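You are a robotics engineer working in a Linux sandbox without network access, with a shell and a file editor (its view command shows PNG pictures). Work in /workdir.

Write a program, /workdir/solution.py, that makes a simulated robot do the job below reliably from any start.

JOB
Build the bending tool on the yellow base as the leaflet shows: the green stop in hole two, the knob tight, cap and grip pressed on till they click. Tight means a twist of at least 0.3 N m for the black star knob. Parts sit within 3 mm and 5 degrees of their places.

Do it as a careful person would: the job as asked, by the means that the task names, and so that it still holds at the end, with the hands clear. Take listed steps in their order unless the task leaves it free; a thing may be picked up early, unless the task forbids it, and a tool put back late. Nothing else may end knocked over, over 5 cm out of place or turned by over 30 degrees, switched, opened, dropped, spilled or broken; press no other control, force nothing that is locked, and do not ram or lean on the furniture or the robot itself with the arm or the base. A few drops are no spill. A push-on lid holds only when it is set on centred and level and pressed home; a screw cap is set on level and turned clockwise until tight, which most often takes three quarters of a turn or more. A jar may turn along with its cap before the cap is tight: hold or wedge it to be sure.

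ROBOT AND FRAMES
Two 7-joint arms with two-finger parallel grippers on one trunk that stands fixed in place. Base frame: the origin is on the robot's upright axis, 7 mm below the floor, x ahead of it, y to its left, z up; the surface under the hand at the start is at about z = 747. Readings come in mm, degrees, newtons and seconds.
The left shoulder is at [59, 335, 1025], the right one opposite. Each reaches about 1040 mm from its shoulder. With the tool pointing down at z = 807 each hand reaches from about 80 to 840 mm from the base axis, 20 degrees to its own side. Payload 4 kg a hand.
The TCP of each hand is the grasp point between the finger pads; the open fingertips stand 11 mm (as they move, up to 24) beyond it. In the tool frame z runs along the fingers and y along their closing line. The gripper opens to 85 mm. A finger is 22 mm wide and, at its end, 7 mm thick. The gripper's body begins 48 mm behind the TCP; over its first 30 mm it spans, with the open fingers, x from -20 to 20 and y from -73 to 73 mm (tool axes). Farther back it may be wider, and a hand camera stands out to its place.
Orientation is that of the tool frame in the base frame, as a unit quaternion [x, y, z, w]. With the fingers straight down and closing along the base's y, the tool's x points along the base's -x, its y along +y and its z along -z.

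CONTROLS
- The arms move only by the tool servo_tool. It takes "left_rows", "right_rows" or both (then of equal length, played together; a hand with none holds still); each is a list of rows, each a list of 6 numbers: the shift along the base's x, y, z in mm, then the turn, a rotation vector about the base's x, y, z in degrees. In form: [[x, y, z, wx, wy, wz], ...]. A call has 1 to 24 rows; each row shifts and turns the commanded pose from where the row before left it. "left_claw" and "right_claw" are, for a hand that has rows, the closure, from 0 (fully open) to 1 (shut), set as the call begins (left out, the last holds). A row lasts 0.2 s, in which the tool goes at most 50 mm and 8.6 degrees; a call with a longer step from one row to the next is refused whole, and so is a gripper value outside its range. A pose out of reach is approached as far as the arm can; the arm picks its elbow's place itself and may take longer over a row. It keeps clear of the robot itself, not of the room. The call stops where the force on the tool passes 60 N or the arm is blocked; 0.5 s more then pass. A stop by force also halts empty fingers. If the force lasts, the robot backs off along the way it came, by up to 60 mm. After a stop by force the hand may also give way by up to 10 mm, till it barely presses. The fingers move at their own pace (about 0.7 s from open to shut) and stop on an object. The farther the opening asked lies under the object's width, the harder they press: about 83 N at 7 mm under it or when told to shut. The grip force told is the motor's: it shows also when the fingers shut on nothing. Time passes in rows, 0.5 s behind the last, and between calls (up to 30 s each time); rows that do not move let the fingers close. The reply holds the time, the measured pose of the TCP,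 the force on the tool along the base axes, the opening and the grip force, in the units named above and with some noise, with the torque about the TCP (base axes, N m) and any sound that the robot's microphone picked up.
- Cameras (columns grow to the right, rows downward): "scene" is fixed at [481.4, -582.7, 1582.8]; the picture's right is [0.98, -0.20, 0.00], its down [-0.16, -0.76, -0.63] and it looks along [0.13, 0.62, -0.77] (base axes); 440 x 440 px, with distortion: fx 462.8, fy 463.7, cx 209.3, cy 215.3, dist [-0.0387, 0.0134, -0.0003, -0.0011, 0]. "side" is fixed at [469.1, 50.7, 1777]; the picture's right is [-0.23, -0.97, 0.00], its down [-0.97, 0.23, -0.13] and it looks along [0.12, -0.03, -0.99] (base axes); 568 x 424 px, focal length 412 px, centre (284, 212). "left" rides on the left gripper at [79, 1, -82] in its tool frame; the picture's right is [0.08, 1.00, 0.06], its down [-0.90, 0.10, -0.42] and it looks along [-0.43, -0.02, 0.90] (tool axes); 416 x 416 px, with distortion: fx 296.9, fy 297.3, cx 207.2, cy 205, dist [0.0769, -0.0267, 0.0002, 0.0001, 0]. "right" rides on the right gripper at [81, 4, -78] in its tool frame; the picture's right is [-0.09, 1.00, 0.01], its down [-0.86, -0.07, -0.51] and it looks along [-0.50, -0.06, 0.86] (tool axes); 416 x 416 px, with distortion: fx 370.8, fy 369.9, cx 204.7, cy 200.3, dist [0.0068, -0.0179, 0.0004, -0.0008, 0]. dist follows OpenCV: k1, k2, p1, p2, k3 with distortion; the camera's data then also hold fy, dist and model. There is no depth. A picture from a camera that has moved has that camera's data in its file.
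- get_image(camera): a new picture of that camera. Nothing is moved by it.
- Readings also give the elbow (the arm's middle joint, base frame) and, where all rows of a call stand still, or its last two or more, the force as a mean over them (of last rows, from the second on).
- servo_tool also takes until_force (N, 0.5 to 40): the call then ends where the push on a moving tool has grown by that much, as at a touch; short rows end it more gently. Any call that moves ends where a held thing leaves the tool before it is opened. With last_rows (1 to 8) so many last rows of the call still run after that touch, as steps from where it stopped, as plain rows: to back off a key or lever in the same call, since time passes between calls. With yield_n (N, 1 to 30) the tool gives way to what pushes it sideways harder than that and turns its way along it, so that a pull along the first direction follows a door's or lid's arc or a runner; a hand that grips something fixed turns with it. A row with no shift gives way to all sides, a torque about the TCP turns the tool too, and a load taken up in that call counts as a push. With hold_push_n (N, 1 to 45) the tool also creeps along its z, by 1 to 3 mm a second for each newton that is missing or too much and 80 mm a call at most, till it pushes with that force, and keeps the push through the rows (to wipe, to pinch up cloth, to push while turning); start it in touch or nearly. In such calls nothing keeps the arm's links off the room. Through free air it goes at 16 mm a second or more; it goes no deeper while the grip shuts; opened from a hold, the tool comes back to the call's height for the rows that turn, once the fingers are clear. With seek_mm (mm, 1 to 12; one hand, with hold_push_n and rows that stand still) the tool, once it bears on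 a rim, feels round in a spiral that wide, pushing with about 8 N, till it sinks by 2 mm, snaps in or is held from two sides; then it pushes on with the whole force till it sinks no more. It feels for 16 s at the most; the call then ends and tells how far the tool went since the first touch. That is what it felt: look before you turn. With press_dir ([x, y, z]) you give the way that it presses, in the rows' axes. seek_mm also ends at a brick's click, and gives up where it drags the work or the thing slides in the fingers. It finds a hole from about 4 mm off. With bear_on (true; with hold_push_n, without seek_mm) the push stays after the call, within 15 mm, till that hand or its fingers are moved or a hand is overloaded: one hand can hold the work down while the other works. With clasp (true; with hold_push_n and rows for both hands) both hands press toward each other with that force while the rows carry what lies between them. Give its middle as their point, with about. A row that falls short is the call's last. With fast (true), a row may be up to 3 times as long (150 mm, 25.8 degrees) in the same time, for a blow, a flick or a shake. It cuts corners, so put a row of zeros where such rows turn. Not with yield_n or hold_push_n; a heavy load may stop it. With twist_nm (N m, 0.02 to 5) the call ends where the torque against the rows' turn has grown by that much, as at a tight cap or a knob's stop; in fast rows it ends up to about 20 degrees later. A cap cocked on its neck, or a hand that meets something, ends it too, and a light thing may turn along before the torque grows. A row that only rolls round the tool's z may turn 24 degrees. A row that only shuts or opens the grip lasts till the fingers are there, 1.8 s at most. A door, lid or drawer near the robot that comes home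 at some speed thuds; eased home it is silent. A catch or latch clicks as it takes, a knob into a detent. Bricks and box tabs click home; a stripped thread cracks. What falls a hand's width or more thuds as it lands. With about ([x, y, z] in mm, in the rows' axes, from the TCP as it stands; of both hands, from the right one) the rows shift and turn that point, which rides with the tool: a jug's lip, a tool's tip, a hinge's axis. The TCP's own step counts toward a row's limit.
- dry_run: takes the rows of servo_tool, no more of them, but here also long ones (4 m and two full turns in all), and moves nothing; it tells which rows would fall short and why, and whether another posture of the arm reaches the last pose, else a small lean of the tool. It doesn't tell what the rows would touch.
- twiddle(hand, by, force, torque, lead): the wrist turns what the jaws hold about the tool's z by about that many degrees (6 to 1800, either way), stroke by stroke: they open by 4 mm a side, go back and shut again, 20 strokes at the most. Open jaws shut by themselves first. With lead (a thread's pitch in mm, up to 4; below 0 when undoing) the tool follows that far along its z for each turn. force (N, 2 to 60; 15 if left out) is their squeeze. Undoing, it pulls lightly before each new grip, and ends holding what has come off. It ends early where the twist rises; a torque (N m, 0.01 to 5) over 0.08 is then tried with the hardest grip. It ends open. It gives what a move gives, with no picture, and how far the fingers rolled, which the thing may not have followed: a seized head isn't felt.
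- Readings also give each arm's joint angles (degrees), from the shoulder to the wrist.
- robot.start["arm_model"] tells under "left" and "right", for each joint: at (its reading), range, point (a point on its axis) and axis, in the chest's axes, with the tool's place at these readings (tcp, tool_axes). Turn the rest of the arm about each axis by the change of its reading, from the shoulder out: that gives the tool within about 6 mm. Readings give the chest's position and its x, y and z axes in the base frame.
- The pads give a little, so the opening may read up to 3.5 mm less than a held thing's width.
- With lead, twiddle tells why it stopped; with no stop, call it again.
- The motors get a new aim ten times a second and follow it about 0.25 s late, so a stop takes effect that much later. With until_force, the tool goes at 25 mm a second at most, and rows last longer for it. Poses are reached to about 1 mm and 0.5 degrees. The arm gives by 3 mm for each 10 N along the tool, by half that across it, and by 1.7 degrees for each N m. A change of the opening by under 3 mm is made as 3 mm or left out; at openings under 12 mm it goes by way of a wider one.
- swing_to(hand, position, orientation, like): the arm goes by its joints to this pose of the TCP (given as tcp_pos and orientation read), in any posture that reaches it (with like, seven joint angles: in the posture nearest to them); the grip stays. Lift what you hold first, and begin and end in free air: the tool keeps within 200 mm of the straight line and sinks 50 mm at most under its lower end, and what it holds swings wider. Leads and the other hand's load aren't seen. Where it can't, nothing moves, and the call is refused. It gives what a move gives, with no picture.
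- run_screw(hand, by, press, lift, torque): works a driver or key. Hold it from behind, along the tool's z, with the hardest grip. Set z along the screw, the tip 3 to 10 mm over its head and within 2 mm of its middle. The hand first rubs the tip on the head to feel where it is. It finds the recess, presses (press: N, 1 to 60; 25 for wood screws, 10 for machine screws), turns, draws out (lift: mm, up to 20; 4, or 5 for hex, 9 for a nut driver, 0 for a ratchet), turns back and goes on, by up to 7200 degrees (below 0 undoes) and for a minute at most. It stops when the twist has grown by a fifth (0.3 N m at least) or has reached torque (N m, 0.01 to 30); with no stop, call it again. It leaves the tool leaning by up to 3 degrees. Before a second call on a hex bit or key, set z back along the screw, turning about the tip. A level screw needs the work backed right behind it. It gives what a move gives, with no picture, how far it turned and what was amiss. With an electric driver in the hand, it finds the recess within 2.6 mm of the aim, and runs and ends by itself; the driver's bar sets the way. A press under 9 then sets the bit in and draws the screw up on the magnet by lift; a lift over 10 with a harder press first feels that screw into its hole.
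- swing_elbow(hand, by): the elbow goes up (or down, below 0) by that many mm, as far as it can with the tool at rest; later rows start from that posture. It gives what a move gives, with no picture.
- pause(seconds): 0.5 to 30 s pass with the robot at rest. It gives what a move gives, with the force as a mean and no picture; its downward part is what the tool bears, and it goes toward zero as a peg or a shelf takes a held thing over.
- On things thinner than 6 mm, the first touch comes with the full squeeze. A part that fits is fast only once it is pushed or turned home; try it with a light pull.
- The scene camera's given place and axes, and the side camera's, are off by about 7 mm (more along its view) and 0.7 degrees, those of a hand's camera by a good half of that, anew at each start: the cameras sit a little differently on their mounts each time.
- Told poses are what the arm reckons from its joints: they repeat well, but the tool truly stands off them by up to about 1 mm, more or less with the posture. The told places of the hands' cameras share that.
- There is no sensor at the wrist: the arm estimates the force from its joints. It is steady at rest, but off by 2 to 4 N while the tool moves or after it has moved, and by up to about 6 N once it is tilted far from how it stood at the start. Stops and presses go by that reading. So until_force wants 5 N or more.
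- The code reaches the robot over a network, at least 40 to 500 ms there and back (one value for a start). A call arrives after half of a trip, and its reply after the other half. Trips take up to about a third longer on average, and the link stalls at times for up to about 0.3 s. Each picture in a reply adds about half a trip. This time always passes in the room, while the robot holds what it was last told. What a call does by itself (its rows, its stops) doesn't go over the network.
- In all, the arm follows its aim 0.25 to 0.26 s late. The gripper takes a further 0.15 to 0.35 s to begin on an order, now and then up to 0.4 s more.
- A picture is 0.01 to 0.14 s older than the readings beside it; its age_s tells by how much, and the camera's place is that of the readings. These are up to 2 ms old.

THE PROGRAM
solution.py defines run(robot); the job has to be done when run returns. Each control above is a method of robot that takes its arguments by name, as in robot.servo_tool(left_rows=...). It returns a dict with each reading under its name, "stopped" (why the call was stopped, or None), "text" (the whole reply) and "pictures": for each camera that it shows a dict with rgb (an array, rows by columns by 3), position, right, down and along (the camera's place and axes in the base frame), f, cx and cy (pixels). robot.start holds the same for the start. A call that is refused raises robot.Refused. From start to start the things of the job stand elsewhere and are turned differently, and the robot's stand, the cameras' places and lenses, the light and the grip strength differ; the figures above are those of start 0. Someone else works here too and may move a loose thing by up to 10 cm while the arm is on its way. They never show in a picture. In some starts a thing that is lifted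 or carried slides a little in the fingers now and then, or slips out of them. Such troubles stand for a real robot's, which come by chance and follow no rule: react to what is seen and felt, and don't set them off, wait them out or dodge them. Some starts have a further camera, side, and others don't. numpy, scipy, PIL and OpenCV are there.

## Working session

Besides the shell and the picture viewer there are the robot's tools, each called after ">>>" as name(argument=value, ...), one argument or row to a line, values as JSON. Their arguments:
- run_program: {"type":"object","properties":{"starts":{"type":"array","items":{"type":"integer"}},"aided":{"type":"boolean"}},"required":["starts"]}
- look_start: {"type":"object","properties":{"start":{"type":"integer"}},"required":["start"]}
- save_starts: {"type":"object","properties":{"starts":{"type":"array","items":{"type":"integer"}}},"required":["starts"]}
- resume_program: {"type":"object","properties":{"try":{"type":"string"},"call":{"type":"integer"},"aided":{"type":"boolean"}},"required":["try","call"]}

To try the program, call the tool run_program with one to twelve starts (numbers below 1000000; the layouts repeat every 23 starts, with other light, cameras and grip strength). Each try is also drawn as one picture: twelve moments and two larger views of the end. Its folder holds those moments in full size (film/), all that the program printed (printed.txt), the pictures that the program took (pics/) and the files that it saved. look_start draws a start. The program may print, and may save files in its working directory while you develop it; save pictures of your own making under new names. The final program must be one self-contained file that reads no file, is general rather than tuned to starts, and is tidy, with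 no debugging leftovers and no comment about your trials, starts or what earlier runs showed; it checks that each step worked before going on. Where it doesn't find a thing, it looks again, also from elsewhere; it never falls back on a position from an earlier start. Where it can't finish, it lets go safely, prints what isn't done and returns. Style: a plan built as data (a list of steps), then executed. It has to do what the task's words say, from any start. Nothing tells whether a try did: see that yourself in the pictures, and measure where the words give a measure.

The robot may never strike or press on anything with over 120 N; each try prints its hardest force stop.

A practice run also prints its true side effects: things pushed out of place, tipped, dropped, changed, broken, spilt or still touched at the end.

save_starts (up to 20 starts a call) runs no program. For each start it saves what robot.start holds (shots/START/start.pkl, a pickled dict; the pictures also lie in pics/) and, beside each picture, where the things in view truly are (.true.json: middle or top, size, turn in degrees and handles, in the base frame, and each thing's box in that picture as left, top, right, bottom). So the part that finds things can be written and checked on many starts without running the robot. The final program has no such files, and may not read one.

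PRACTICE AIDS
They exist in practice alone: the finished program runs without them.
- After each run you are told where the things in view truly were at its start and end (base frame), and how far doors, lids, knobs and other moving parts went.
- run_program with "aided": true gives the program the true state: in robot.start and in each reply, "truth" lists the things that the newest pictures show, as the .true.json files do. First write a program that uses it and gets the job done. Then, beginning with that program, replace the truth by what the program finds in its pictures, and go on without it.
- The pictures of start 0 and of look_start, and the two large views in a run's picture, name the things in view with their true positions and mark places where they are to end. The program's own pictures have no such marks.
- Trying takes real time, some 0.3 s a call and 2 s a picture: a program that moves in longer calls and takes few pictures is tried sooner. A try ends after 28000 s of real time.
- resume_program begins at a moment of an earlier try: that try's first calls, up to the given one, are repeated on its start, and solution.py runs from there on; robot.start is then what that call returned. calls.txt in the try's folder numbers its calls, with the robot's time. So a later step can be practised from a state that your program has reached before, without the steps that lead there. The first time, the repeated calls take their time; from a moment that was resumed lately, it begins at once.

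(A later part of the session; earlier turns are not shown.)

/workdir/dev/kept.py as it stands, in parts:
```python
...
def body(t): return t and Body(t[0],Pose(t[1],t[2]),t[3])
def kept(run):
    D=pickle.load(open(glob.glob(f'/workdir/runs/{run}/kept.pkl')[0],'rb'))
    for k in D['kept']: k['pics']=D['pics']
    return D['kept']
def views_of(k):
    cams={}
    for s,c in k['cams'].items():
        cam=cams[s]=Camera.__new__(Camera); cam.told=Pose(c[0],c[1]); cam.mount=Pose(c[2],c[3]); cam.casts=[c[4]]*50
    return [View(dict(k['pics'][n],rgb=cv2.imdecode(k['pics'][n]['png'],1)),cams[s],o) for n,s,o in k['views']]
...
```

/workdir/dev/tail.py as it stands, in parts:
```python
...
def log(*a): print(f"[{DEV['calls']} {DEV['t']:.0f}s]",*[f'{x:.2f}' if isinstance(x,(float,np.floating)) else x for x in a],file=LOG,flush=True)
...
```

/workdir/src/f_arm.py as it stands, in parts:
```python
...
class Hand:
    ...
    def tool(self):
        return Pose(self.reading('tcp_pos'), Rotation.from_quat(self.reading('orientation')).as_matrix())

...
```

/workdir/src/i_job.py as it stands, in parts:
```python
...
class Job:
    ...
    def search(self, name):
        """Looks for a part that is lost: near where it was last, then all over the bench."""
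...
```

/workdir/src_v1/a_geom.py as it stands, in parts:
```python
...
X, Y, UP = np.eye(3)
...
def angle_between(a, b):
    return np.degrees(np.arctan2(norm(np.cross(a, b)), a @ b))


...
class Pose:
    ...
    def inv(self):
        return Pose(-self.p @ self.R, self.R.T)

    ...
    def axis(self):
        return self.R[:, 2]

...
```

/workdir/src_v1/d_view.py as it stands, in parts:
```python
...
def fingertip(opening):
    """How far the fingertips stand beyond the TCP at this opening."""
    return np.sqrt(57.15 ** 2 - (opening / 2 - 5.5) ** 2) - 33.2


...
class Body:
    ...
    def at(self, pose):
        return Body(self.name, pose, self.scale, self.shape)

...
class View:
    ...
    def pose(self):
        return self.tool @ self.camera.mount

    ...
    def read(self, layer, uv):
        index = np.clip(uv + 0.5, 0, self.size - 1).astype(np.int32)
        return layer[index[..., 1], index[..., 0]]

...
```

```bash
cd /workdir && cat lg sm dev/ed.py dev/see.py dev/kept.py; ls runs | tail -20; ./sm 025 | cut -c1-200 | head -150
```

```text
#!/bin/sh
# lg RUN FROM TO [exclude-regex]: condensed log between two call numbers
awk -v a=$2 -v b=$3 '{c=substr($1,2)+0; if ($1 !~ /^\[/ || (c>=a && c<=b)) print}' /workdir/runs/$1/log.txt | grep -Ev "${4:-zzzz}" | sed -E 's/ +/ /g; s/\[ /[/g; s/ \]/]/g; s/^\[([0-9]+) [0-9]+s\]/\1/; s/; the commanded pose is now the measured one//g' | cut -c1-${W:-170}
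#!/bin/sh
# sm RUNPREFIX: the notable lines of each start's log
for d in /workdir/runs/$1_*; do r=$(basename $d); echo "## $r $(grep cpu $d/log.txt)"; /workdir/lg $r 0 9999 | grep -E "SETB|!! (st|re|heard t|heard c)|UNWIND|SLID|poke (1|6|15) |aside|found|askew|Error|File|press\+" | cut -c1-${W:-120}; done
def sub(f,a,b,n=1):
    f='/workdir/'+f; s=open(f).read(); assert s.count(a)>=1,(f,a); open(f,'w').write(s.replace(a,b) if n==0 else s.replace(a,b,n))
def cut(f,a,b,new):
    """replace from the start of a up to the start of b"""
    f='/workdir/'+f; s=open(f).read(); i=s.index(a); j=s.index(b,i+1) if b else len(s); open(f,'w').write(s[:i]+new+s[j:])
# see.py run regex [pad|full] [size] [cols]: overlays for the kept views whose tag matches
exec(open('/workdir/dev/kept.py').read())
import re
a=sys.argv+[None]*4; ims=[]
for run in a[1].split(','):
  for k in kept(run):
    if re.search(a[2],f"{k['tag']}@{k['call']}"):
        for v in views_of(k):
            b=body(k['body']); ims.append(label(draw([b] if b else list(things_of(k).values()),v,int(a[4] or 300),None if a[3]=='full' or not b else int(a[3] or 25)),f"{run[-2:]} {k['tag']}@{k['call']}"))
show(ims,int(a[5] or 6))
exec(open('/workdir/dev/common.py').read())
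def body(t): return t and Body(t[0],Pose(t[1],t[2]),t[3])
def kept(run):
    D=pickle.load(open(glob.glob(f'/workdir/runs/{run}/kept.pkl')[0],'rb'))
    for k in D['kept']: k['pics']=D['pics']
    return D['kept']
def views_of(k):
    cams={}
    for s,c in k['cams'].items():
        cam=cams[s]=Camera.__new__(Camera); cam.told=Pose(c[0],c[1]); cam.mount=Pose(c[2],c[3]); cam.casts=[c[4]]*50
    return [View(dict(k['pics'][n],rgb=cv2.imdecode(k['pics'][n]['png'],1)),cams[s],o) for n,s,o in k['views']]
def things_of(k): return {t[0]:body(t) for t in k['things']}
023_start1
023_start2
023_start5
023_start9
024_start1
024_start10
024_start2
024_start9
025_start0
025_start1
025_start11
025_start12
025_start13
025_start14
025_start3
025_start4
025_start5
025_start6
025_start7
025_start8
## 025_start0 [823 1369s] cpu 64.00
124 poke 1 44.55 [1.62 -0.32 44.55] [0.2 -0.1 -0.4]
309 UNWIND left [-15. 18.1 23.9 83.5 -7.3 79.9 9.4]
679 UNWIND left [3.4 21.6 52.1 84.5 -17.1 82. 19.2]
737 !! stopped stopped in row 1 (right hand): the held thing left the tool
821 askew 0.32
## 025_start1 [873 1715s] cpu 151.20
96 UNWIND right [-16.1 17.7 22.1 83.9 -6.7 79.4 8.5]
216 !! stopped stopped in row 4 (left hand): the held thing left the tool
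216 SETBACK the left hand was stopped (stopped in row 4 (left hand): the held thing left the tool)
234 found die [604.57 385.2 735.34] 0.00 0.73 err [0.6 0.2 -0.8] tilt 0
310 poke 1 18.73 [0.84 0.36 18.73] [-1.4 0.3 -0.6]
346 !! stopped stopped in row 6 (left hand): the held thing left the tool
346 SETBACK the left hand was stopped (stopped in row 6 (left hand): the held thing left the tool)
365 found knob [490.1 -104.51 734.91] 0.00 0.68 err [0.1 -0.5 -1.2] tilt 0
581 poke 1 12.74 [1.39 0.74 12.74] [-0.7 0.9 -2.1]
672 poke 1 6.13 [1.08 -0.16 6.13] [-1.7 1.5 1.5]
717 !! stopped stopped in row 8 (right hand): the held thing left the tool
717 SETBACK the right hand was stopped (stopped in row 8 (right hand): the held thing left the tool)
735 found grip [575.98 -119.12 749.3] 90.00 0.78 err [0.2 -0.7 0.3] tilt 90
742 aside grip 4.25 left cost 2.52 pick yaw -97 slant 0 [670. 25. 16. 67. -50.] place [584. -90. 749.] yaw -0 slant 0 [6
801 poke 1 11.06 [0.62 -0.49 35.42] [-3. -0.6 -4.1]
871 askew 0.38
## 025_start11 [941 1636s] cpu 136.20
154 aside roller inf right cost 0.21 pick yaw -16 slant 0 [635. 29. 18. 59. -40.] place [687. -311. 730.] yaw 45 slant 0
192 aside grip inf right cost 2.55 pick yaw -81 slant 0 [685. 22. 16. 69. -97.] place [596. -269. 743.] yaw -0 slant 0 [
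236 aside lever inf right cost 2.03 pick yaw -3 slant 12 [687. 23. 23. 61. -36.] place [374. 149. 732.] yaw 29 slant 13 
603 poke 1 12.37 [1. 0.07 12.37] [-2.1 -0.5 -1.1]
696 poke 1 6.32 [1.36 0.28 6.32] [-0.3 0.5 -0.2]
735 !! stopped stopped in row 1 (left hand): the held thing left the tool
738 !! stopped stopped in row 2 (left hand): the held thing left the tool
738 SETBACK the left hand was stopped (stopped in row 2 (left hand): the held thing left the tool)
743 SLID
780 SETBACK the lever cannot be made out on its post
794 UNWIND left [-17.9 17.9 20.3 83.3 -6.5 80. 8.6]
823 SETBACK the lever cannot be made out on its post
872 poke 1 11.90 [1.94 0.6 37.64] [-2.4 1.8 -0.6]
939 askew 0.33
## 025_start12 [873 1639s] cpu 83.07
144 aside knob inf right cost 0.11 pick yaw -21 slant 0 [568. 39. 20. 51. -47.] place [535. -301. 739.] yaw 90 slant 0 [
163 SLID
213 !! stopped stopped in row 7 (right hand): the held thing left the tool
213 SETBACK the right hand was stopped (stopped in row 7 (right hand): the held thing left the tool)
232 found lever [737.5 -177.65 743.58] 16.75 0.68 err [-0.1 0.7 -0.] tilt 17
757 SETBACK the lever cannot be made out on its post
871 askew 0.23
## 025_start13 [862 1180s] cpu 72.33
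2 UNWIND left [-18.5 17.7 19.1 83.4 -5.9 80. 7.5]
155 aside grip inf right cost 2.48 pick yaw 103 slant 0 [589. 37. 19. 54. 80.] place [647. -267. 762.] yaw -0 slant 0 [5
226 poke 1 26.98 [-3.98 -0.98 26.98] [-0.2 -0.6 -1.]
241 poke 6 20.58 [-1.48 -2.38 20.58] [-0.2 -3.1 2.2]
268 poke 15 21.08 [-0.78 -1.68 21.08] [-0.1 -2.1 -0.8]
301 SETBACK the lever would not go down onto its seat
440 SETBACK the lever was not found
579 SETBACK the lever was not found
718 SETBACK the lever was not found
857 SETBACK the lever was not found
## 025_start14 [284 485s] cpu 51.01
138 aside grip inf right cost 2.66 pick yaw 104 slant 12 [632. 29. 31. 63. 67.] place [558. -248. 745.] yaw -0 slant 12 
208 poke 1 25.09 [0.03 0.52 25.09] [-4.1 -1.2 -3.]
223 poke 6 28.69 [0.23 0.02 28.69] [-3.3 -0.3 -2.6]
250 poke 15 28.79 [0.03 0.12 28.79] [-4.9 -0.4 -2.1]
283 SETBACK the lever would not go down onto its seat
 File "solution.py", line 1685, in run
 File "solution.py", line 1628, in run
 File "solution.py", line 1620, in insist
 File "solution.py", line 1597, in recover
 File "solution.py", line 1609, in attempt
 File "solution.py", line 1582, in lay_down_load
 File "solution.py", line 1343, in free_places
 File "solution.py", line 1116, in seated
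 File "solution.py", line 1110, in seat
KeyError: 'lever'
## 025_start3 [826 1390s] cpu 117.77
30 UNWIND right [-11.8 18.3 28.3 83.8 -8.7 79.9 10.5]
152 aside grip inf right cost 2.38 pick yaw 118 slant 0 [637. 29. 17. 60. 76.] place [361. -5. 745.] yaw -0 slant 0 [475
706 SETBACK the lever cannot be made out on its post
754 poke 1 10.35 [1.58 -0.19 36.96] [0.5 -1.1 2.7]
825 askew -0.08
## 025_start4 [324 584s] cpu 63.24
31 UNWIND right [-10.9 18.1 29.6 83.9 -9. 80.1 10.9]
140 aside grip inf left cost 2.42 pick yaw -71 slant 0 [560. 39. 20. 49. -29.] place [574. -46. 751.] yaw -60 slant 0 [6
186 aside lever inf left cost 3.03 pick yaw 10 slant 25 [685. 22. 36. 52. 50.] place [387. 128. 741.] yaw 28 slant 24 [5
206 SLID
248 poke 1 30.62 [1.2 -2.33 30.62] [-1.1 -2.4 -1.6]
263 poke 6 20.82 [2.1 -0.53 20.82] [-0.8 -0.7 -1.9]
290 poke 15 20.02 [1.6 -0.33 20.02] [-3.5 -0.1 -1.8]
323 SETBACK the lever would not go down onto its seat
 File "solution.py", line 1685, in run
 File "solution.py", line 1628, in run
 File "solution.py", line 1620, in insist
 File "solution.py", line 1597, in recover
 File "solution.py", line 1609, in attempt
 File "solution.py", line 1582, in lay_down_load
 File "solution.py", line 1343, in free_places
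 File "solution.py", line 1116, in seated
 File "solution.py", line 1110, in seat
KeyError: 'lever'
## 025_start5 [217 440s] cpu 36.08
96 UNWIND right [0.5 20.9 48.2 84.4 -16. 81.8 18.]
140 aside die inf right cost 0.30 pick yaw -37 slant 0 [634. 30. 18. 60. -69.] place [575. -216. 739.] yaw -15 slant 0 [
195 aside lever inf right cost 3.20 pick yaw 9 slant 25 [683. 23. 24. 45. -18.] place [392. -23. 741.] yaw 178 slant 24 
216 SETBACK the lever has slipped in the fingers
 File "solution.py", line 1685, in run
 File "solution.py", line 1628, in run
 File "solution.py", line 1620, in insist
 File "solution.py", line 1597, in recover
 File "solution.py", line 1609, in attempt
 File "solution.py", line 1582, in lay_down_load
 File "solution.py", line 1343, in free_places
 File "solution.py", line 1116, in seated
 File "solution.py", line 1110, in seat
KeyError: 'lever'
## 025_start6 [210 399s] cpu 34.80
2 UNWIND left [113.9 -21.3 134.5 84.5 15.3 80.4 -10.]
98 UNWIND right [-9.9 18.4 31. 83.8 -9.4 80.2 11.5]
146 aside knob inf right cost 0.24 pick yaw -43 slant 0 [651. 29. 17. 64. -70.] place [668. -196. 740.] yaw 30 slant 0 [
195 aside lever inf right cost 2.23 pick yaw 4 slant 25 [641. 29. 36. 40. -39.] place [446. -139. 741.] yaw 58 slant 24 
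208 !! stopped stopped in row 10 (right hand): the arm was blocked
209 !! stopped stopped in row 24 (right hand): the arm was blocked
209 SETBACK the right hand was stopped (stopped in row 24 (right hand): the arm was blocked)
 File "solution.py", line 1685, in run
 File "solution.py", line 1628, in run
 File "solution.py", line 1620, in insist
 File "solution.py", line 1597, in recover
 File "solution.py", line 1609, in attempt
 File "solution.py", line 1582, in lay_down_load
 File "solution.py", line 1343, in free_places
 File "solution.py", line 1116, in seated
 File "solution.py", line 1110, in seat
KeyError: 'lever'
## 025_start7 [246 445s] cpu 37.47
150 aside cap inf right cost 0.21 pick yaw 79 slant 0 [579. 37. 19. 52. 54.] place [557. -216. 744.] yaw -30 slant 0 [51
152 UNWIND left [-15.9 17.8 22.4 83.9 -6.8 80. 8.4]
193 aside lever inf right cost 2.17 pick yaw -3 slant 25 [631. 31. 34. 38. -36.] place [537. 315. 745.] yaw -32 slant 24
245 SETBACK the lever has slipped in the fingers
 File "solution.py", line 1685, in run
 File "solution.py", line 1628, in run
 File "solution.py", line 1620, in insist
 File "solution.py", line 1597, in recover
 File "solution.py", line 1609, in attempt
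 File "solution.py", line 1582, in lay_down_load
 File "solution.py", line 1343, in free_places
 File "solution.py", line 1116, in seated
 File "solution.py", line 1110, in seat
KeyError: 'lever'
## 025_start8 [371 728s] cpu 48.89
2 UNWIND left [-19.3 17.6 18.4 83.3 -5.8 80.1 7.8]
75 UNWIND left [-74.6 39.1 -82.1 81.2 39. 92. -33.8]
124 poke 1 41.42 [0.36 0.15 41.42] [-0.5 1.8 0.8]
```

```bash
cd /workdir && export OMP_NUM_THREADS=1 && ls runs/025_start14 runs/025_start14/film && ./lg 025_start14 165 215 && python dev/see.py 025_start14,025_start4,025_start8 'locate_lever|hold_lever' full 330 5
```

```text
runs/025_start14:
calls.txt
film
film.png
kept.pkl
log.txt
pics
printed.txt
solution.py

runs/025_start14/film:
00_0s.png
01_26s.png
02_45s.png
03_68s.png
04_92s.png
05_117s.png
06_161s.png
07_206s.png
08_272s.png
09_340s.png
10_405s.png
11_485s.png
168 locate grip [558.54 -245.05 746.18] [0.59 2.57 1.27] 0.76 [0.72] err [-0. 0.1 1.2] tilt 90
179 locate lever [766.79 9.07 736.52] [-0.31 -0.04 0.5] 0.73 [0.8] err [-0.1 -0.1 0.7] tilt 0
179 fit lever right cost 1.14 pick yaw 84 slant 30 [687. 19. 16. 59. 83.] place [625. -40. 761.] yaw 89 slant 30 [565. 38. 21. 45. 97.]
184 track 45 [-0.13 -0.03 0.] 0.06 0.64 err [-0.1 -0.1 0.7] tilt 0
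187 track 15 [0.1 -0.34 0.] 0.07 0.54 err [0.1 -0.4 0.7] tilt 0
191 shut 0.23 39.20 39.22 38.0 [0.15 0.29 0.] 0.49 err [0.3 -0.1 0.7] tilt 0
194 hold 0.03 -0.01 0.46 39.20 err [-0.3 0.5 -0.3] tilt 0
199 hold -0.28 -0.01 0.42 39.20 err [-0.2 0. -0.6] tilt 1
199 sight [0.14 -0.32 0.6] 0.62 0.95
202 hold -0.00 -0.01 0.40 39.20 err [0.2 0.1 -0.] tilt 1
202 sight [0.33 -0.55 0.93] 0.62 0.95
205 poke 0 22.69 [-0.17 0.42 22.69] [-2.9 -0.8 -5.3]
208 poke 1 25.09 [0.03 0.52 25.09] [-4.1 -1.2 -3.]
211 poke 2 26.49 [-0.17 0.32 26.49] [-3.7 -0.9 -4.3]
214 poke 3 27.59 [-0.67 0.32 27.59] [-3.9 -1.5 -3.6]
 File "solution.py", line 1685, in run
 try: _run(Spy(robot))
 ~~~~^^^^^^^^^^^^
 File "solution.py", line 1628, in run
 if not job.insist(job.carry_out, step):
 ~~~~~~~~~~^^^^^^^^^^^^^^^^^^^^^
 File "solution.py", line 1620, in insist
 self.recover()
 ~~~~~~~~~~~~^^
 File "solution.py", line 1597, in recover
 self.attempt(self.lay_down_load)
 ~~~~~~~~~~~~^^^^^^^^^^^^^^^^^^^^
 File "solution.py", line 1609, in attempt
 action(*arguments)
 ~~~~~~^^^^^^^^^^^^
 File "solution.py", line 1582, in lay_down_load
 targets = [place.pose @ Pose(R=turn(spin * UP)) for place in itertools.islice(places, 60)
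 ~~~~~~~~~~~~~~~~^^^^^^^^^^^^
 File "solution.py", line 1343, in free_places
 taken = cells_under(self.others(name) + [self.seated(step) for step in PLAN])
 ~~~~~~~~~~~^^^^^^
 File "solution.py", line 1116, in seated
 return Body(step.part, self.seat(step, lift), self.base.scale)
 ~~~~~~~~~^^^^^^^^^^^^
 File "solution.py", line 1110, in seat
 carrier = self.things[step.on]
 ~~~~~~~~~~~^^^^^^^^^
KeyError: 'lever'
```

View /workdir/pics/m.png

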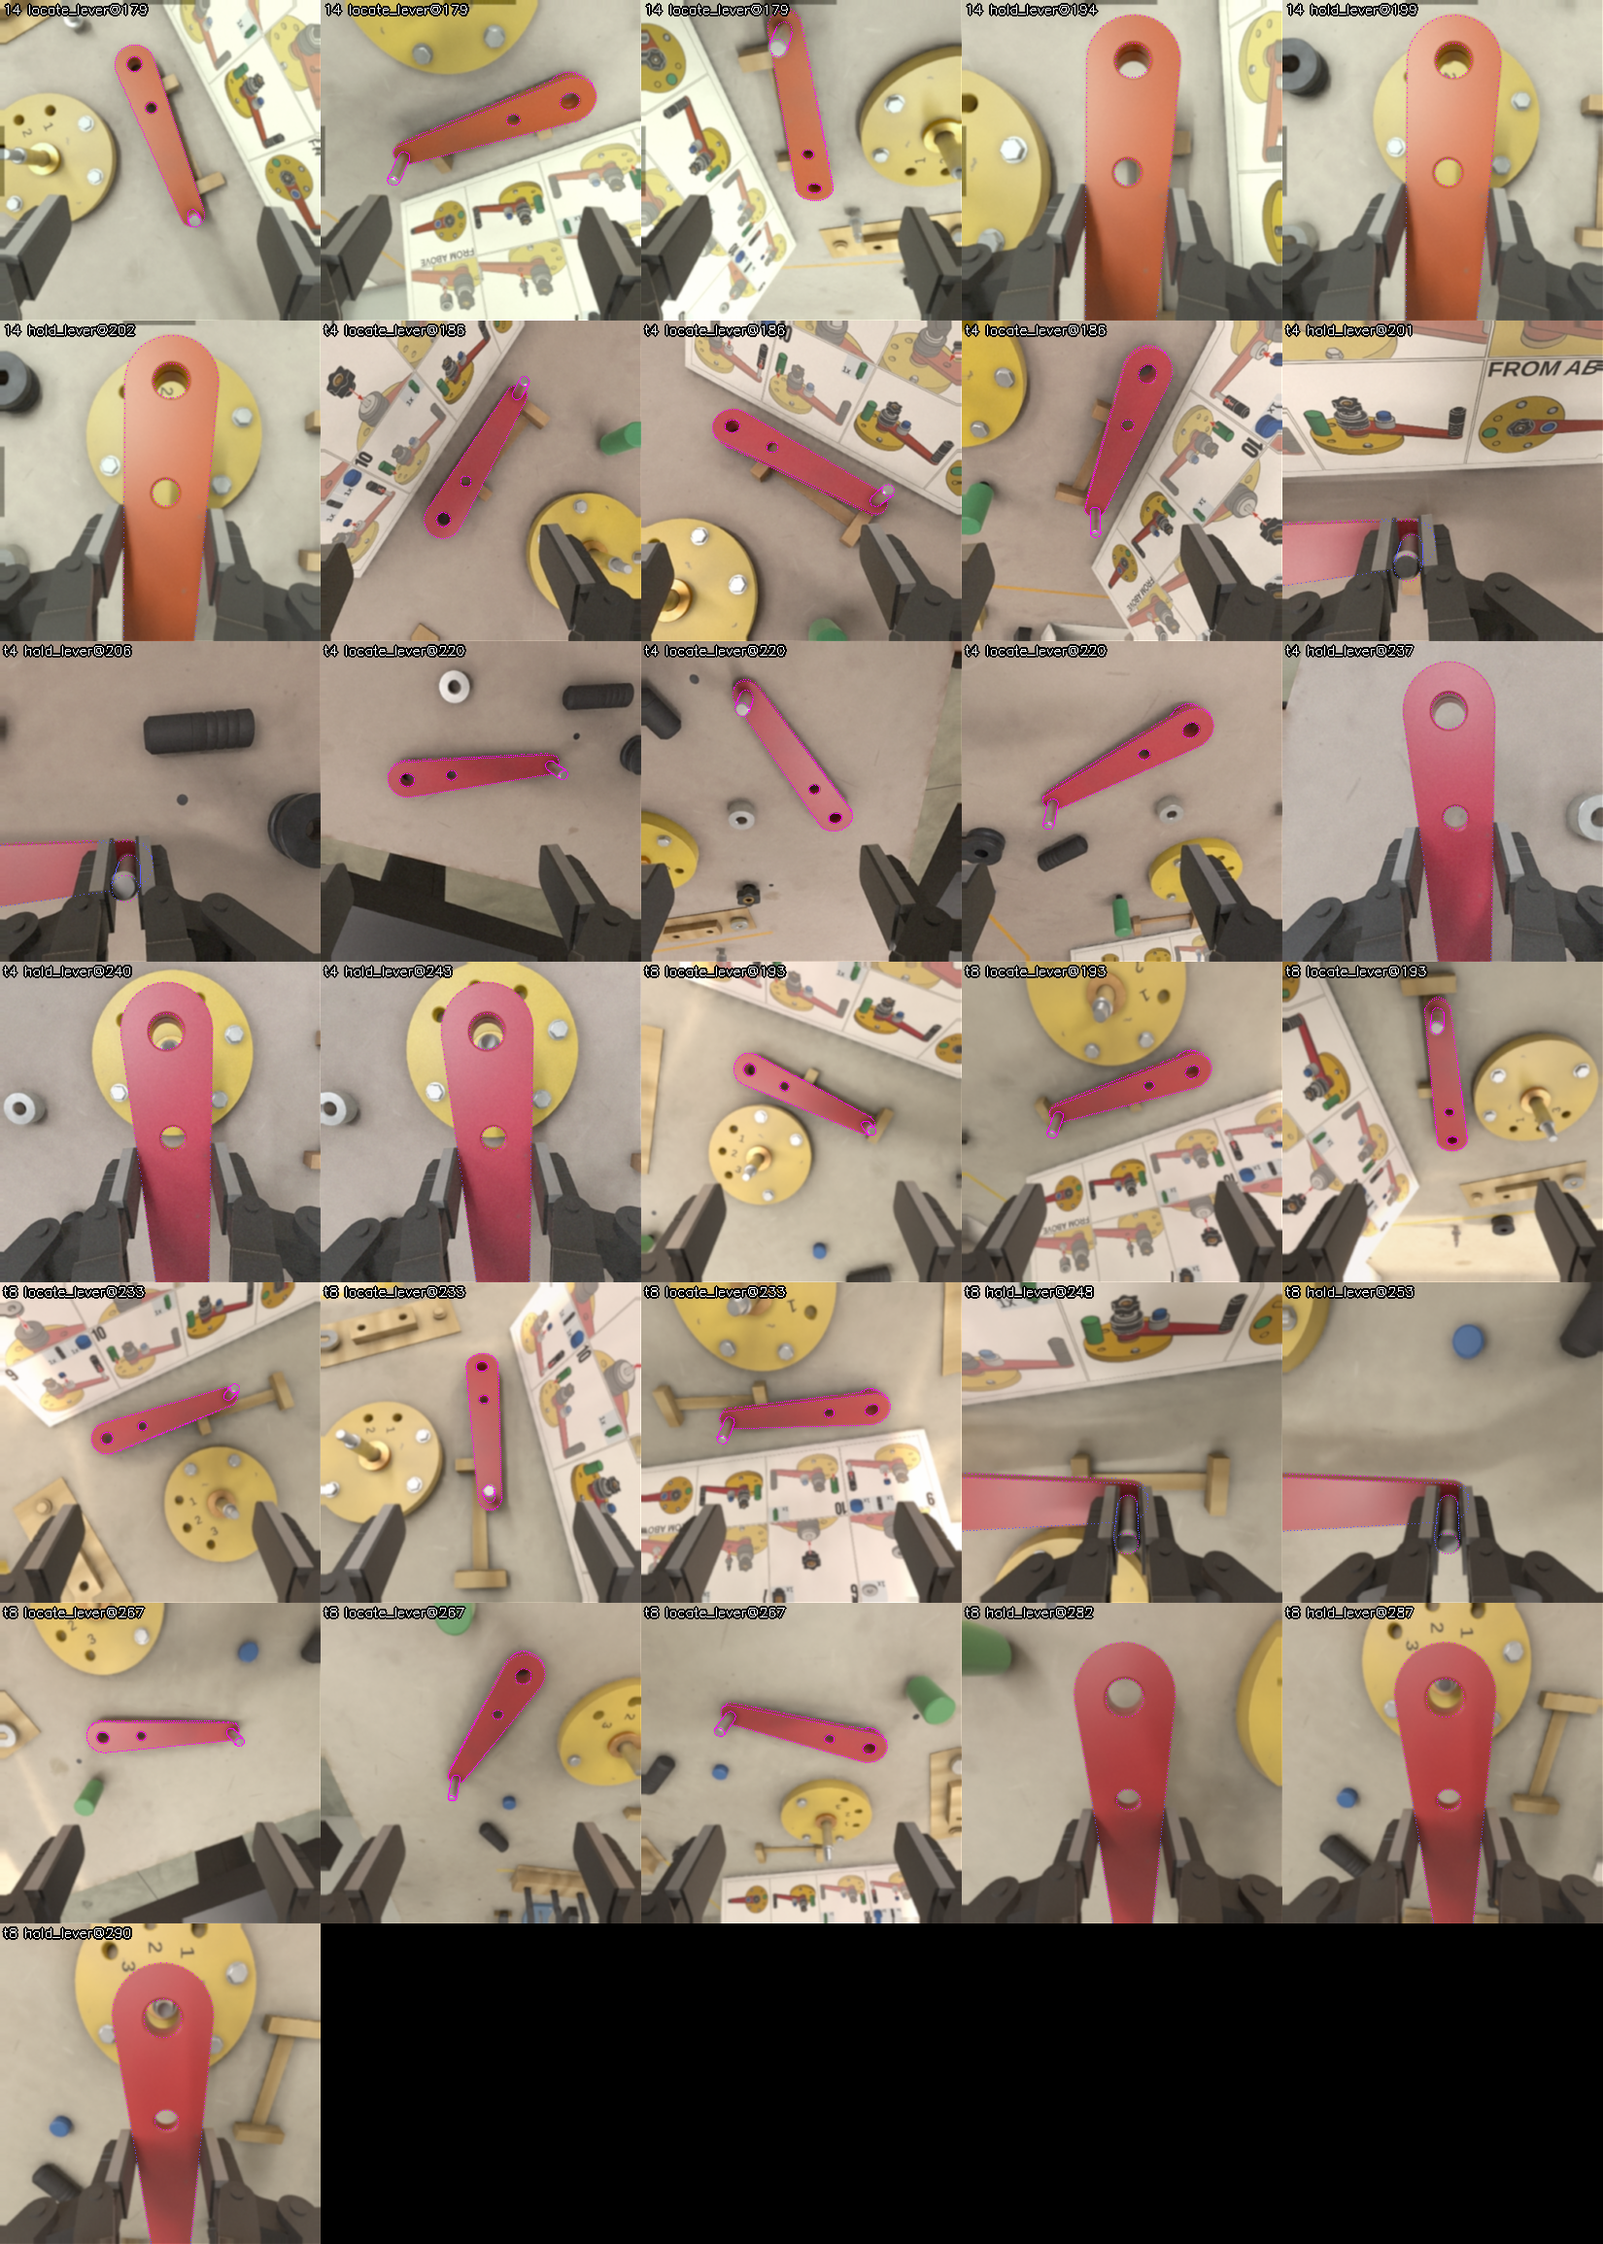

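```bash
cd /workdir && export OMP_NUM_THREADS=1 && X='^ |Trace|KeyErr'; ./lg 025_start11 715 830 "$X|track|parked" | cut -c1-130; echo; ./lg 025_start6 195 210 "$X"; ./lg 025_start7 225 246 "$X"; grep -A12 -i "side effect" runs/025_start6/printed.txt | head; tail -3 runs/025_start6/calls.txt | cut -c1-300
```

```text
716 lever 0 0.02 [-0.14 0.02 0.01] 0.67 err [-0.6 0.8 0.8] tilt 1
716 inspect cap [-0.71 0.91 -1.05] 2.19 0.77 0.69 err [-0.7 0.8 -1.2] tilt 1
716 == step 8 grip
723 locate grip [596.68 -265.76 744.59] [0.16 -0.26 1.07] 0.82 [0.71] err [-0.3 1. 0.6] tilt 90
723 fit grip left cost 2.25 pick yaw -179 slant 42 [663. 18. 68. 57. -76.] place [649. -196. 780.] yaw -82 slant 47 [630. 28. 43. 
735 !! stopped stopped in row 1 (left hand): the held thing left the tool
737 shut -0.29 23.60 26.70 15.8 [-0.68 0.65 -0.] 0.56 err [0.3 1.8 0.5] tilt 90
738 !! stopped stopped in row 2 (left hand): the held thing left the tool
738 SETBACK the left hand was stopped (stopped in row 2 (left hand): the held thing left the tool)
743 hold 6.29 0.01 0.49 24.30 err [-4.7 1.7 -4.5] tilt 90
743 SLID
752 == step 8 grip
759 locate grip [596.33 -269.82 744.05] [-0.04 -0.7 0.13] 0.73 [0.7] err [0.4 1.3 1.] tilt 90
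759 fit grip left cost 2.23 pick yaw 180 slant 42 [665. 18. 68. 57. -78.] place [649. -196. 780.] yaw -82 slant 47 [630. 28. 43. 3
772 shut 0.70 24.90 26.70 6.4 [1.13 0.5 -0.] 0.54 err [1.3 0.4 0.5] tilt 90
775 hold 0.00 0.10 0.55 24.90 err [-1.5 0.2 0.6] tilt 90
780 hold 0.04 0.10 0.56 24.90 err [-0.6 0.3 0.5] tilt 1
780 sight [0. 0. 0.] 0.00 0.00
780 SETBACK the lever cannot be made out on its post
785 hold 0.01 0.10 0.55 24.90 err [-0.8 0. 0.2] tilt 90
794 UNWIND left [-17.9 17.9 20.3 83.3 -6.5 80. 8.6]
795 == step 8 grip
802 locate grip [595.22 -270.18 743.32] [-1.15 0.04 -1.62] 0.75 [0.66] err [0.3 0.4 0.3] tilt 90
802 fit grip left cost 2.39 pick yaw -179 slant 42 [667. 18. 68. 57. -77.] place [649. -196. 780.] yaw 7 slant 48 [670. 22. 71. 63
815 shut -0.40 24.30 26.70 8.7 [0.7 -0.17 -0.] 0.55 err [1. 1.1 0.5] tilt 90
818 hold 0.05 0.10 0.56 24.30 err [-1.1 1.2 0.1] tilt 90
823 hold 0.19 0.10 0.53 24.30 err [0. 0.1 0.3] tilt 1
823 sight [0.6 -0.27 -0.37] 0.68 0.15
823 SETBACK the lever cannot be made out on its post
828 hold 0.13 0.10 0.55 24.30 err [-0.4 1. 0.4] tilt 90

195 locate lever [780.8 64.44 739.02] [-0.52 0.63 -0.62] 0.67 [0.79] err [-1.4 1.5 -1.5] tilt 1
195 aside lever inf right cost 2.23 pick yaw 4 slant 25 [641. 29. 36. 40. -39.] place [446. -139. 741.] yaw 58 slant 24 [490. 43. 17. 29. 75.]
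200 track 45 [-1.15 0.63 0.] 0.35 0.52 err [-2.1 2.1 -1.5] tilt 1
203 track 15 [-0.17 0.25 -0.] -0.17 0.56 err [-2.5 2.4 -1.5] tilt 1
207 shut -0.05 11.00 11.36 53.8 [0.74 0.1 0.] 0.67 err [-2. 2.5 -1.5] tilt 1
208 !! stopped stopped in row 10 (right hand): the arm was blocked
209 !! stopped stopped in row 24 (right hand): the arm was blocked
209 SETBACK the right hand was stopped (stopped in row 24 (right hand): the arm was blocked)

210 cpu 34.80
230 locate lever [538.19 316.35 745.07] [0.73 1.14 -1.43] 0.76 [0.79] err [0.6 0.8 0.2] tilt 5
230 fit lever right cost 0.24 pick yaw 60 slant 15 [656. 27. 17. 50. -1.] place [666. -72. 773.] yaw 87 slant 10 [621. 36. 6. 58. 69.]
235 track 45 [0.08 -0.35 0.] 0.03 0.65 err [0.8 0.4 0.2] tilt 5
238 track 15 [0.16 -0.11 0.] -0.02 0.58 err [0.9 0.3 0.2] tilt 5
242 shut -0.02 39.40 39.06 33.9 [0.38 -0.5 0.] 0.59 err [0. -0. 0.2] tilt 5
245 hold -0.62 -0.07 0.16 39.40 err [3.9 0.5 -9.8] tilt 25
245 SETBACK the lever has slipped in the fingers

246 cpu 37.47
208 391.6 s servo_tool
209 397.7 s servo_tool
210 399.0 s pause
```

```bash
cd /workdir && export OMP_NUM_THREADS=1 && cat dev/common.py && cat > dev/t7.py <<'E'
exec(open('/workdir/dev/kept.py').read())
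import re,os
for d in sorted(glob.glob('/workdir/runs/'+sys.argv[1])):
    run=os.path.basename(d)
    try: K=kept(run)
    except Exception: continue
    L=open(d+'/log.txt').read()
    line=''
    for k in K:
        if k['tag']=='shut_lever':
            if line: print(line)
            v=views_of(k)[0]; b=body(k['body']); t=k['truth']['lever']
            h=b.pose.inv()@v.tool; tip=h((fingertip(v.opening)-4)*UP)
            m=re.search(rf"\[{k['call']} \d+s\]\s+shut \S+ (\S+) (\S+) (\S+)",L)
            line=f"{run} s {b.scale:.2f} tip {tip[0]/b.scale:.0f} {tip[2]/b.scale:.1f} lean {np.degrees(np.arctan2(-h.axis[0],-h.axis[2])):.0f} F {m.group(3) if m else '?'} | {t['tilt']}({angle_between(b.pose.axis,UP):.1f})"
        if k['tag']=='hold_lever' and k['load']:
            v=views_of(k)[0]; b=body(k['load']); b=b.at(v.tool@b.pose); t=k['truth']['lever']
            line+=f" -> {t['tilt']}({angle_between(b.pose.axis,UP):.1f}) {np.round((t['centre']-b.middle)@b.pose.R,1)}"
    if line: print(line)
print(t)
E
python dev/t7.py '02[0-5]_*' | sed -E 's/ +/ /g'
```

```text
import glob,pickle,sys,time
for f in sorted(glob.glob('/workdir/src/*.py')): exec(compile(open(f).read(),f,'exec'))
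np.set_printoptions(precision=2,suppress=True,linewidth=200)
NAMES={'bar stop':'stop','thrust ring':'ring','bending lever':'lever','forming die':'die','thick washer':'washer','roller pin':'pin','steel roller':'roller','black star knob':'knob','pin cap':'cap','lever grip':'grip'}
def tcp(st,h): return Pose(st[h+'_tcp_pos'],Rotation.from_quat(st[h+'_orientation']).as_matrix())
def draw(bodies,v,size=330,pad=8,gamma=.7):
    if not isinstance(bodies,list): bodies=[bodies]
    uvs=[v.project(b.edges(v.pose.p)[0]) for b in bodies]
    if pad is None: c=v.size/2; k=size/v.size[0]
    else: uv=np.clip(np.vstack(uvs),0,416); c=(uv.max(0)+uv.min(0))/2; k=size/(np.ptp(uv,axis=0).max()+2*pad)
    M=np.array([[k,0,size/2-k*c[0]],[0,k,size/2-k*c[1]]]); im=cv2.warpAffine((255*(v.rgb/255.)**gamma).astype(np.uint8),M,(size,size),flags=cv2.INTER_CUBIC)
    for uv,col in zip(uvs,itertools.cycle([(255,0,255),(0,255,255),(0,255,0)])):
        for q,ok in zip((uv-c)*k+size/2,v.read(v.clear,uv)): cv2.circle(im,tuple(int(x) for x in np.clip(np.rint(q),-9999,9999)),0 if pad is None else 1,col if ok else (90,90,255),-1)
    return im
def show(ims,cols,f='/workdir/pics/m.png'):
    ims=ims+[ims[0]*0]*(-len(ims)%cols)
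    cv2.imwrite(f,np.vstack([np.hstack(ims[i:i+cols]) for i in range(0,len(ims),cols)])[...,::-1])
def label(im,t):
    im=np.ascontiguousarray(im); cv2.putText(im,t,(3,14),0,.45,(0,0,0),3); cv2.putText(im,t,(3,14),0,.45,(255,255,255),1); return im
def corr(c):
    d=c.mount@c.told.inv(); return np.r_[d.p,turn_vector(d.R)]
023_start1 s 0.99 tip 68 19.4 lean 10 F 97.5 | 5(4.8) -> 5(4.8) [ 0. -0.6 -0.3] -> 5(5.0) [ 0.2 -0.7 -0.4] -> 0(0.4) [-0.3 -0.7 0.1] -> 1(0.0) [ 0.1 -0.1 0.1]
023_start2 s 0.93 tip 72 18.9 lean 0 F 47.5 | 5(5.1) -> 5(5.1) [0.1 0.5 0.4] -> 5(5.0) [0.1 0. 0.4] -> 1(0.3) [-0.3 1.3 0.2] -> 1(0.3) [-0.2 1.3 -0. ]
023_start5 s 1.04 tip 175 31.9 lean -0 F 93.9 | 0(1.3) -> 0(1.3) [0.4 0.5 1. ] -> 0(1.2) [0.6 0.9 0.4]
023_start5 s 1.04 tip 75 18.8 lean -10 F 93.7 | 5(4.9) -> 5(4.9) [ 0. -0.3 0.6] -> 5(4.9) [0.1 0.2 0. ] -> 0(0.1) [ 1.1 -0.8 -0.1] -> 0(0.1) [ 0.6 -0.3 -0.4]
023_start9 s 0.99 tip 67 20.3 lean 20 F 93.5 | 5(4.6) -> 5(4.6) [-0.8 0.4 -0.3] -> 5(4.6) [-0.3 0.2 0.1] -> 0(0.1) [-1.1 -0.3 0.6] -> 0(0.1) [-1.1 0.1 0.1]
024_start1 s 0.99 tip 68 19.3 lean 10 F 96.1 | 5(4.9) -> 5(4.8) [ 0.5 -0.5 -0.7] -> 1(0.3) [-0.2 -0. 0.1] -> 1(0.3) [-0.5 -0.4 -0.1]
024_start10 s 0.94 tip 77 21.0 lean -20 F 59.4 | 5(4.7) -> 6(5.6) [ 0.4 -0.2 -0. ] -> 1(0.2) [ 0.2 -0.1 -0.3] -> 1(0.2) [-0.7 -0.6 0. ]
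024_start2 s 0.93 tip 72 18.2 lean -0 F 47.9 | 5(5.3) -> 5(5.2) [0.1 0.1 0.1] -> 1(0.5) [ 0.3 0.7 -0.4] -> 1(0.2) [0.2 0.7 0.1]
024_start9 s 0.99 tip 68 20.3 lean 20 F 96.1 | 5(4.6) -> 5(4.6) [-0.9 -0.6 0.1] -> 0(0.2) [-0.3 -0.3 0.3] -> 1(0.4) [-0.9 -0.8 -0.1]
025_start0 s 1.00 tip 72 17.2 lean -0 F 79.7 | 5(4.7) -> 5(4.7) [ 0. 0.8 -0.8] -> 0(0.4) [-0.3 0.2 -1. ] -> 0(0.1) [ 0.7 0.1 -1.7]
025_start1 s 0.99 tip 68 19.2 lean 10 F 95.7 | 5(4.9) -> 5(4.9) [ 0.9 -0.2 1.2] -> 1(0.1) [-0.4 0.1 -0. ] -> 1(0.1) [-0.7 -0.3 -0. ]
025_start11 s 1.03 tip 174 29.8 lean -0 F 55.0 | 0(0.5) -> 1(0.7) [0.9 1.5 0.1] -> 5(4.8) [-0.3 0.9 0.4]
025_start11 s 1.03 tip 73 17.2 lean 0 F 53.4 | 5(4.9) -> 5(4.9) [ 0.3 -0. -0.1] -> 1(0.1) [0.1 0.6 0.6] -> 1(0.1) [ 0.7 0.8 -0.1]
025_start12 s 0.94 tip 75 19.9 lean -10 F 77.6 | 16(15.7)
025_start12 s 0.94 tip 76 20.1 lean -10 F 77.8 | 17(16.4) -> 17(16.4) [-0.1 0.1 0. ] -> 0(0.2) [-0.5 -0.6 0.1] -> 0(0.2) [0. 0.4 0.2]
025_start13 s 0.96 tip 67 21.0 lean 30 F 41.5 | 6(7.0) -> 6(7.0) [-0. 2.5 1.6] -> 13(0.3) [1. 2.1 1.6] -> 13(0.3) [0.2 2.3 1.2]
025_start14 s 1.04 tip 68 21.7 lean 30 F 38.0 | 0(0.9) -> 0(0.9) [-0.4 -0.5 -0.1] -> 1(0.1) [-0.4 -0. -0.4] -> 1(0.2) [ 0.1 -0.1 -0.1]
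025_start3 s 1.05 tip 68 21.2 lean 10 F 79.4 | 5(4.9) -> 5(4.9) [-0.2 0.5 -0.7] -> 1(0.4) [ 0.6 -0.3 -0.1] -> 1(0.5) [ 0.1 -0.3 -0.3]
025_start4 s 0.95 tip 174 32.4 lean 0 F 75.7 | 0(0.9) -> 0(0.8) [-0.6 -0.8 -0.1] -> 5(4.9) [-0. -0.9 -0.1]
025_start4 s 0.95 tip 66 20.7 lean 20 F 76.0 | 5(4.8) -> 5(4.8) [-0.5 0.1 0.1] -> 1(0.4) [-0.3 -0.7 0.6] -> 1(0.4) [-0.7 -0.2 0.3]
025_start5 s 1.04 tip 175 31.3 lean 0 F 93.7 | 0(1.3) -> 0(1.3) [ 0.6 -0.8 0.5] -> 5(4.8) [ 2.5 20.2 0.2]
025_start6 s 0.95 tip 175 31.7 lean -0 F 53.8 | 1(1.5)
025_start7 s 1.04 tip 175 31.4 lean 0 F 34.1 | 0(1.1) -> 1(0.9) [ 0.3 -0.4 -0.4] -> 4(4.9) [ 0.3 -0.4 -0.3]
025_start7 s 1.04 tip 68 19.1 lean 10 F 33.9 | 5(4.6) -> 25(4.4) [ 2.1 -0.6 -10.3]
025_start8 s 0.93 tip 176 30.7 lean -0 F 48.7 | 1(2.0) -> 2(2.0) [ 1.6 0.7 -1.7] -> 4(4.7) [ 1.6 -0.2 -1.5]
025_start8 s 0.93 tip 71 18.5 lean -0 F 49.0 | 5(5.0) -> 5(4.9) [ 0.1 0.2 -0. ] -> 0(0.0) [-0.7 -0.1 0.2] -> 0(0.0) [ 0.1 -0.2 0. ]
{'name': 'bending lever', 'centre': [666.0, -198.0, 870.0], 'size': [194.0, 41.0, 58.0], 'yaw': -95.0, 'tilt': 0, 'foot_top_z': [841.0, 899.0]}
```

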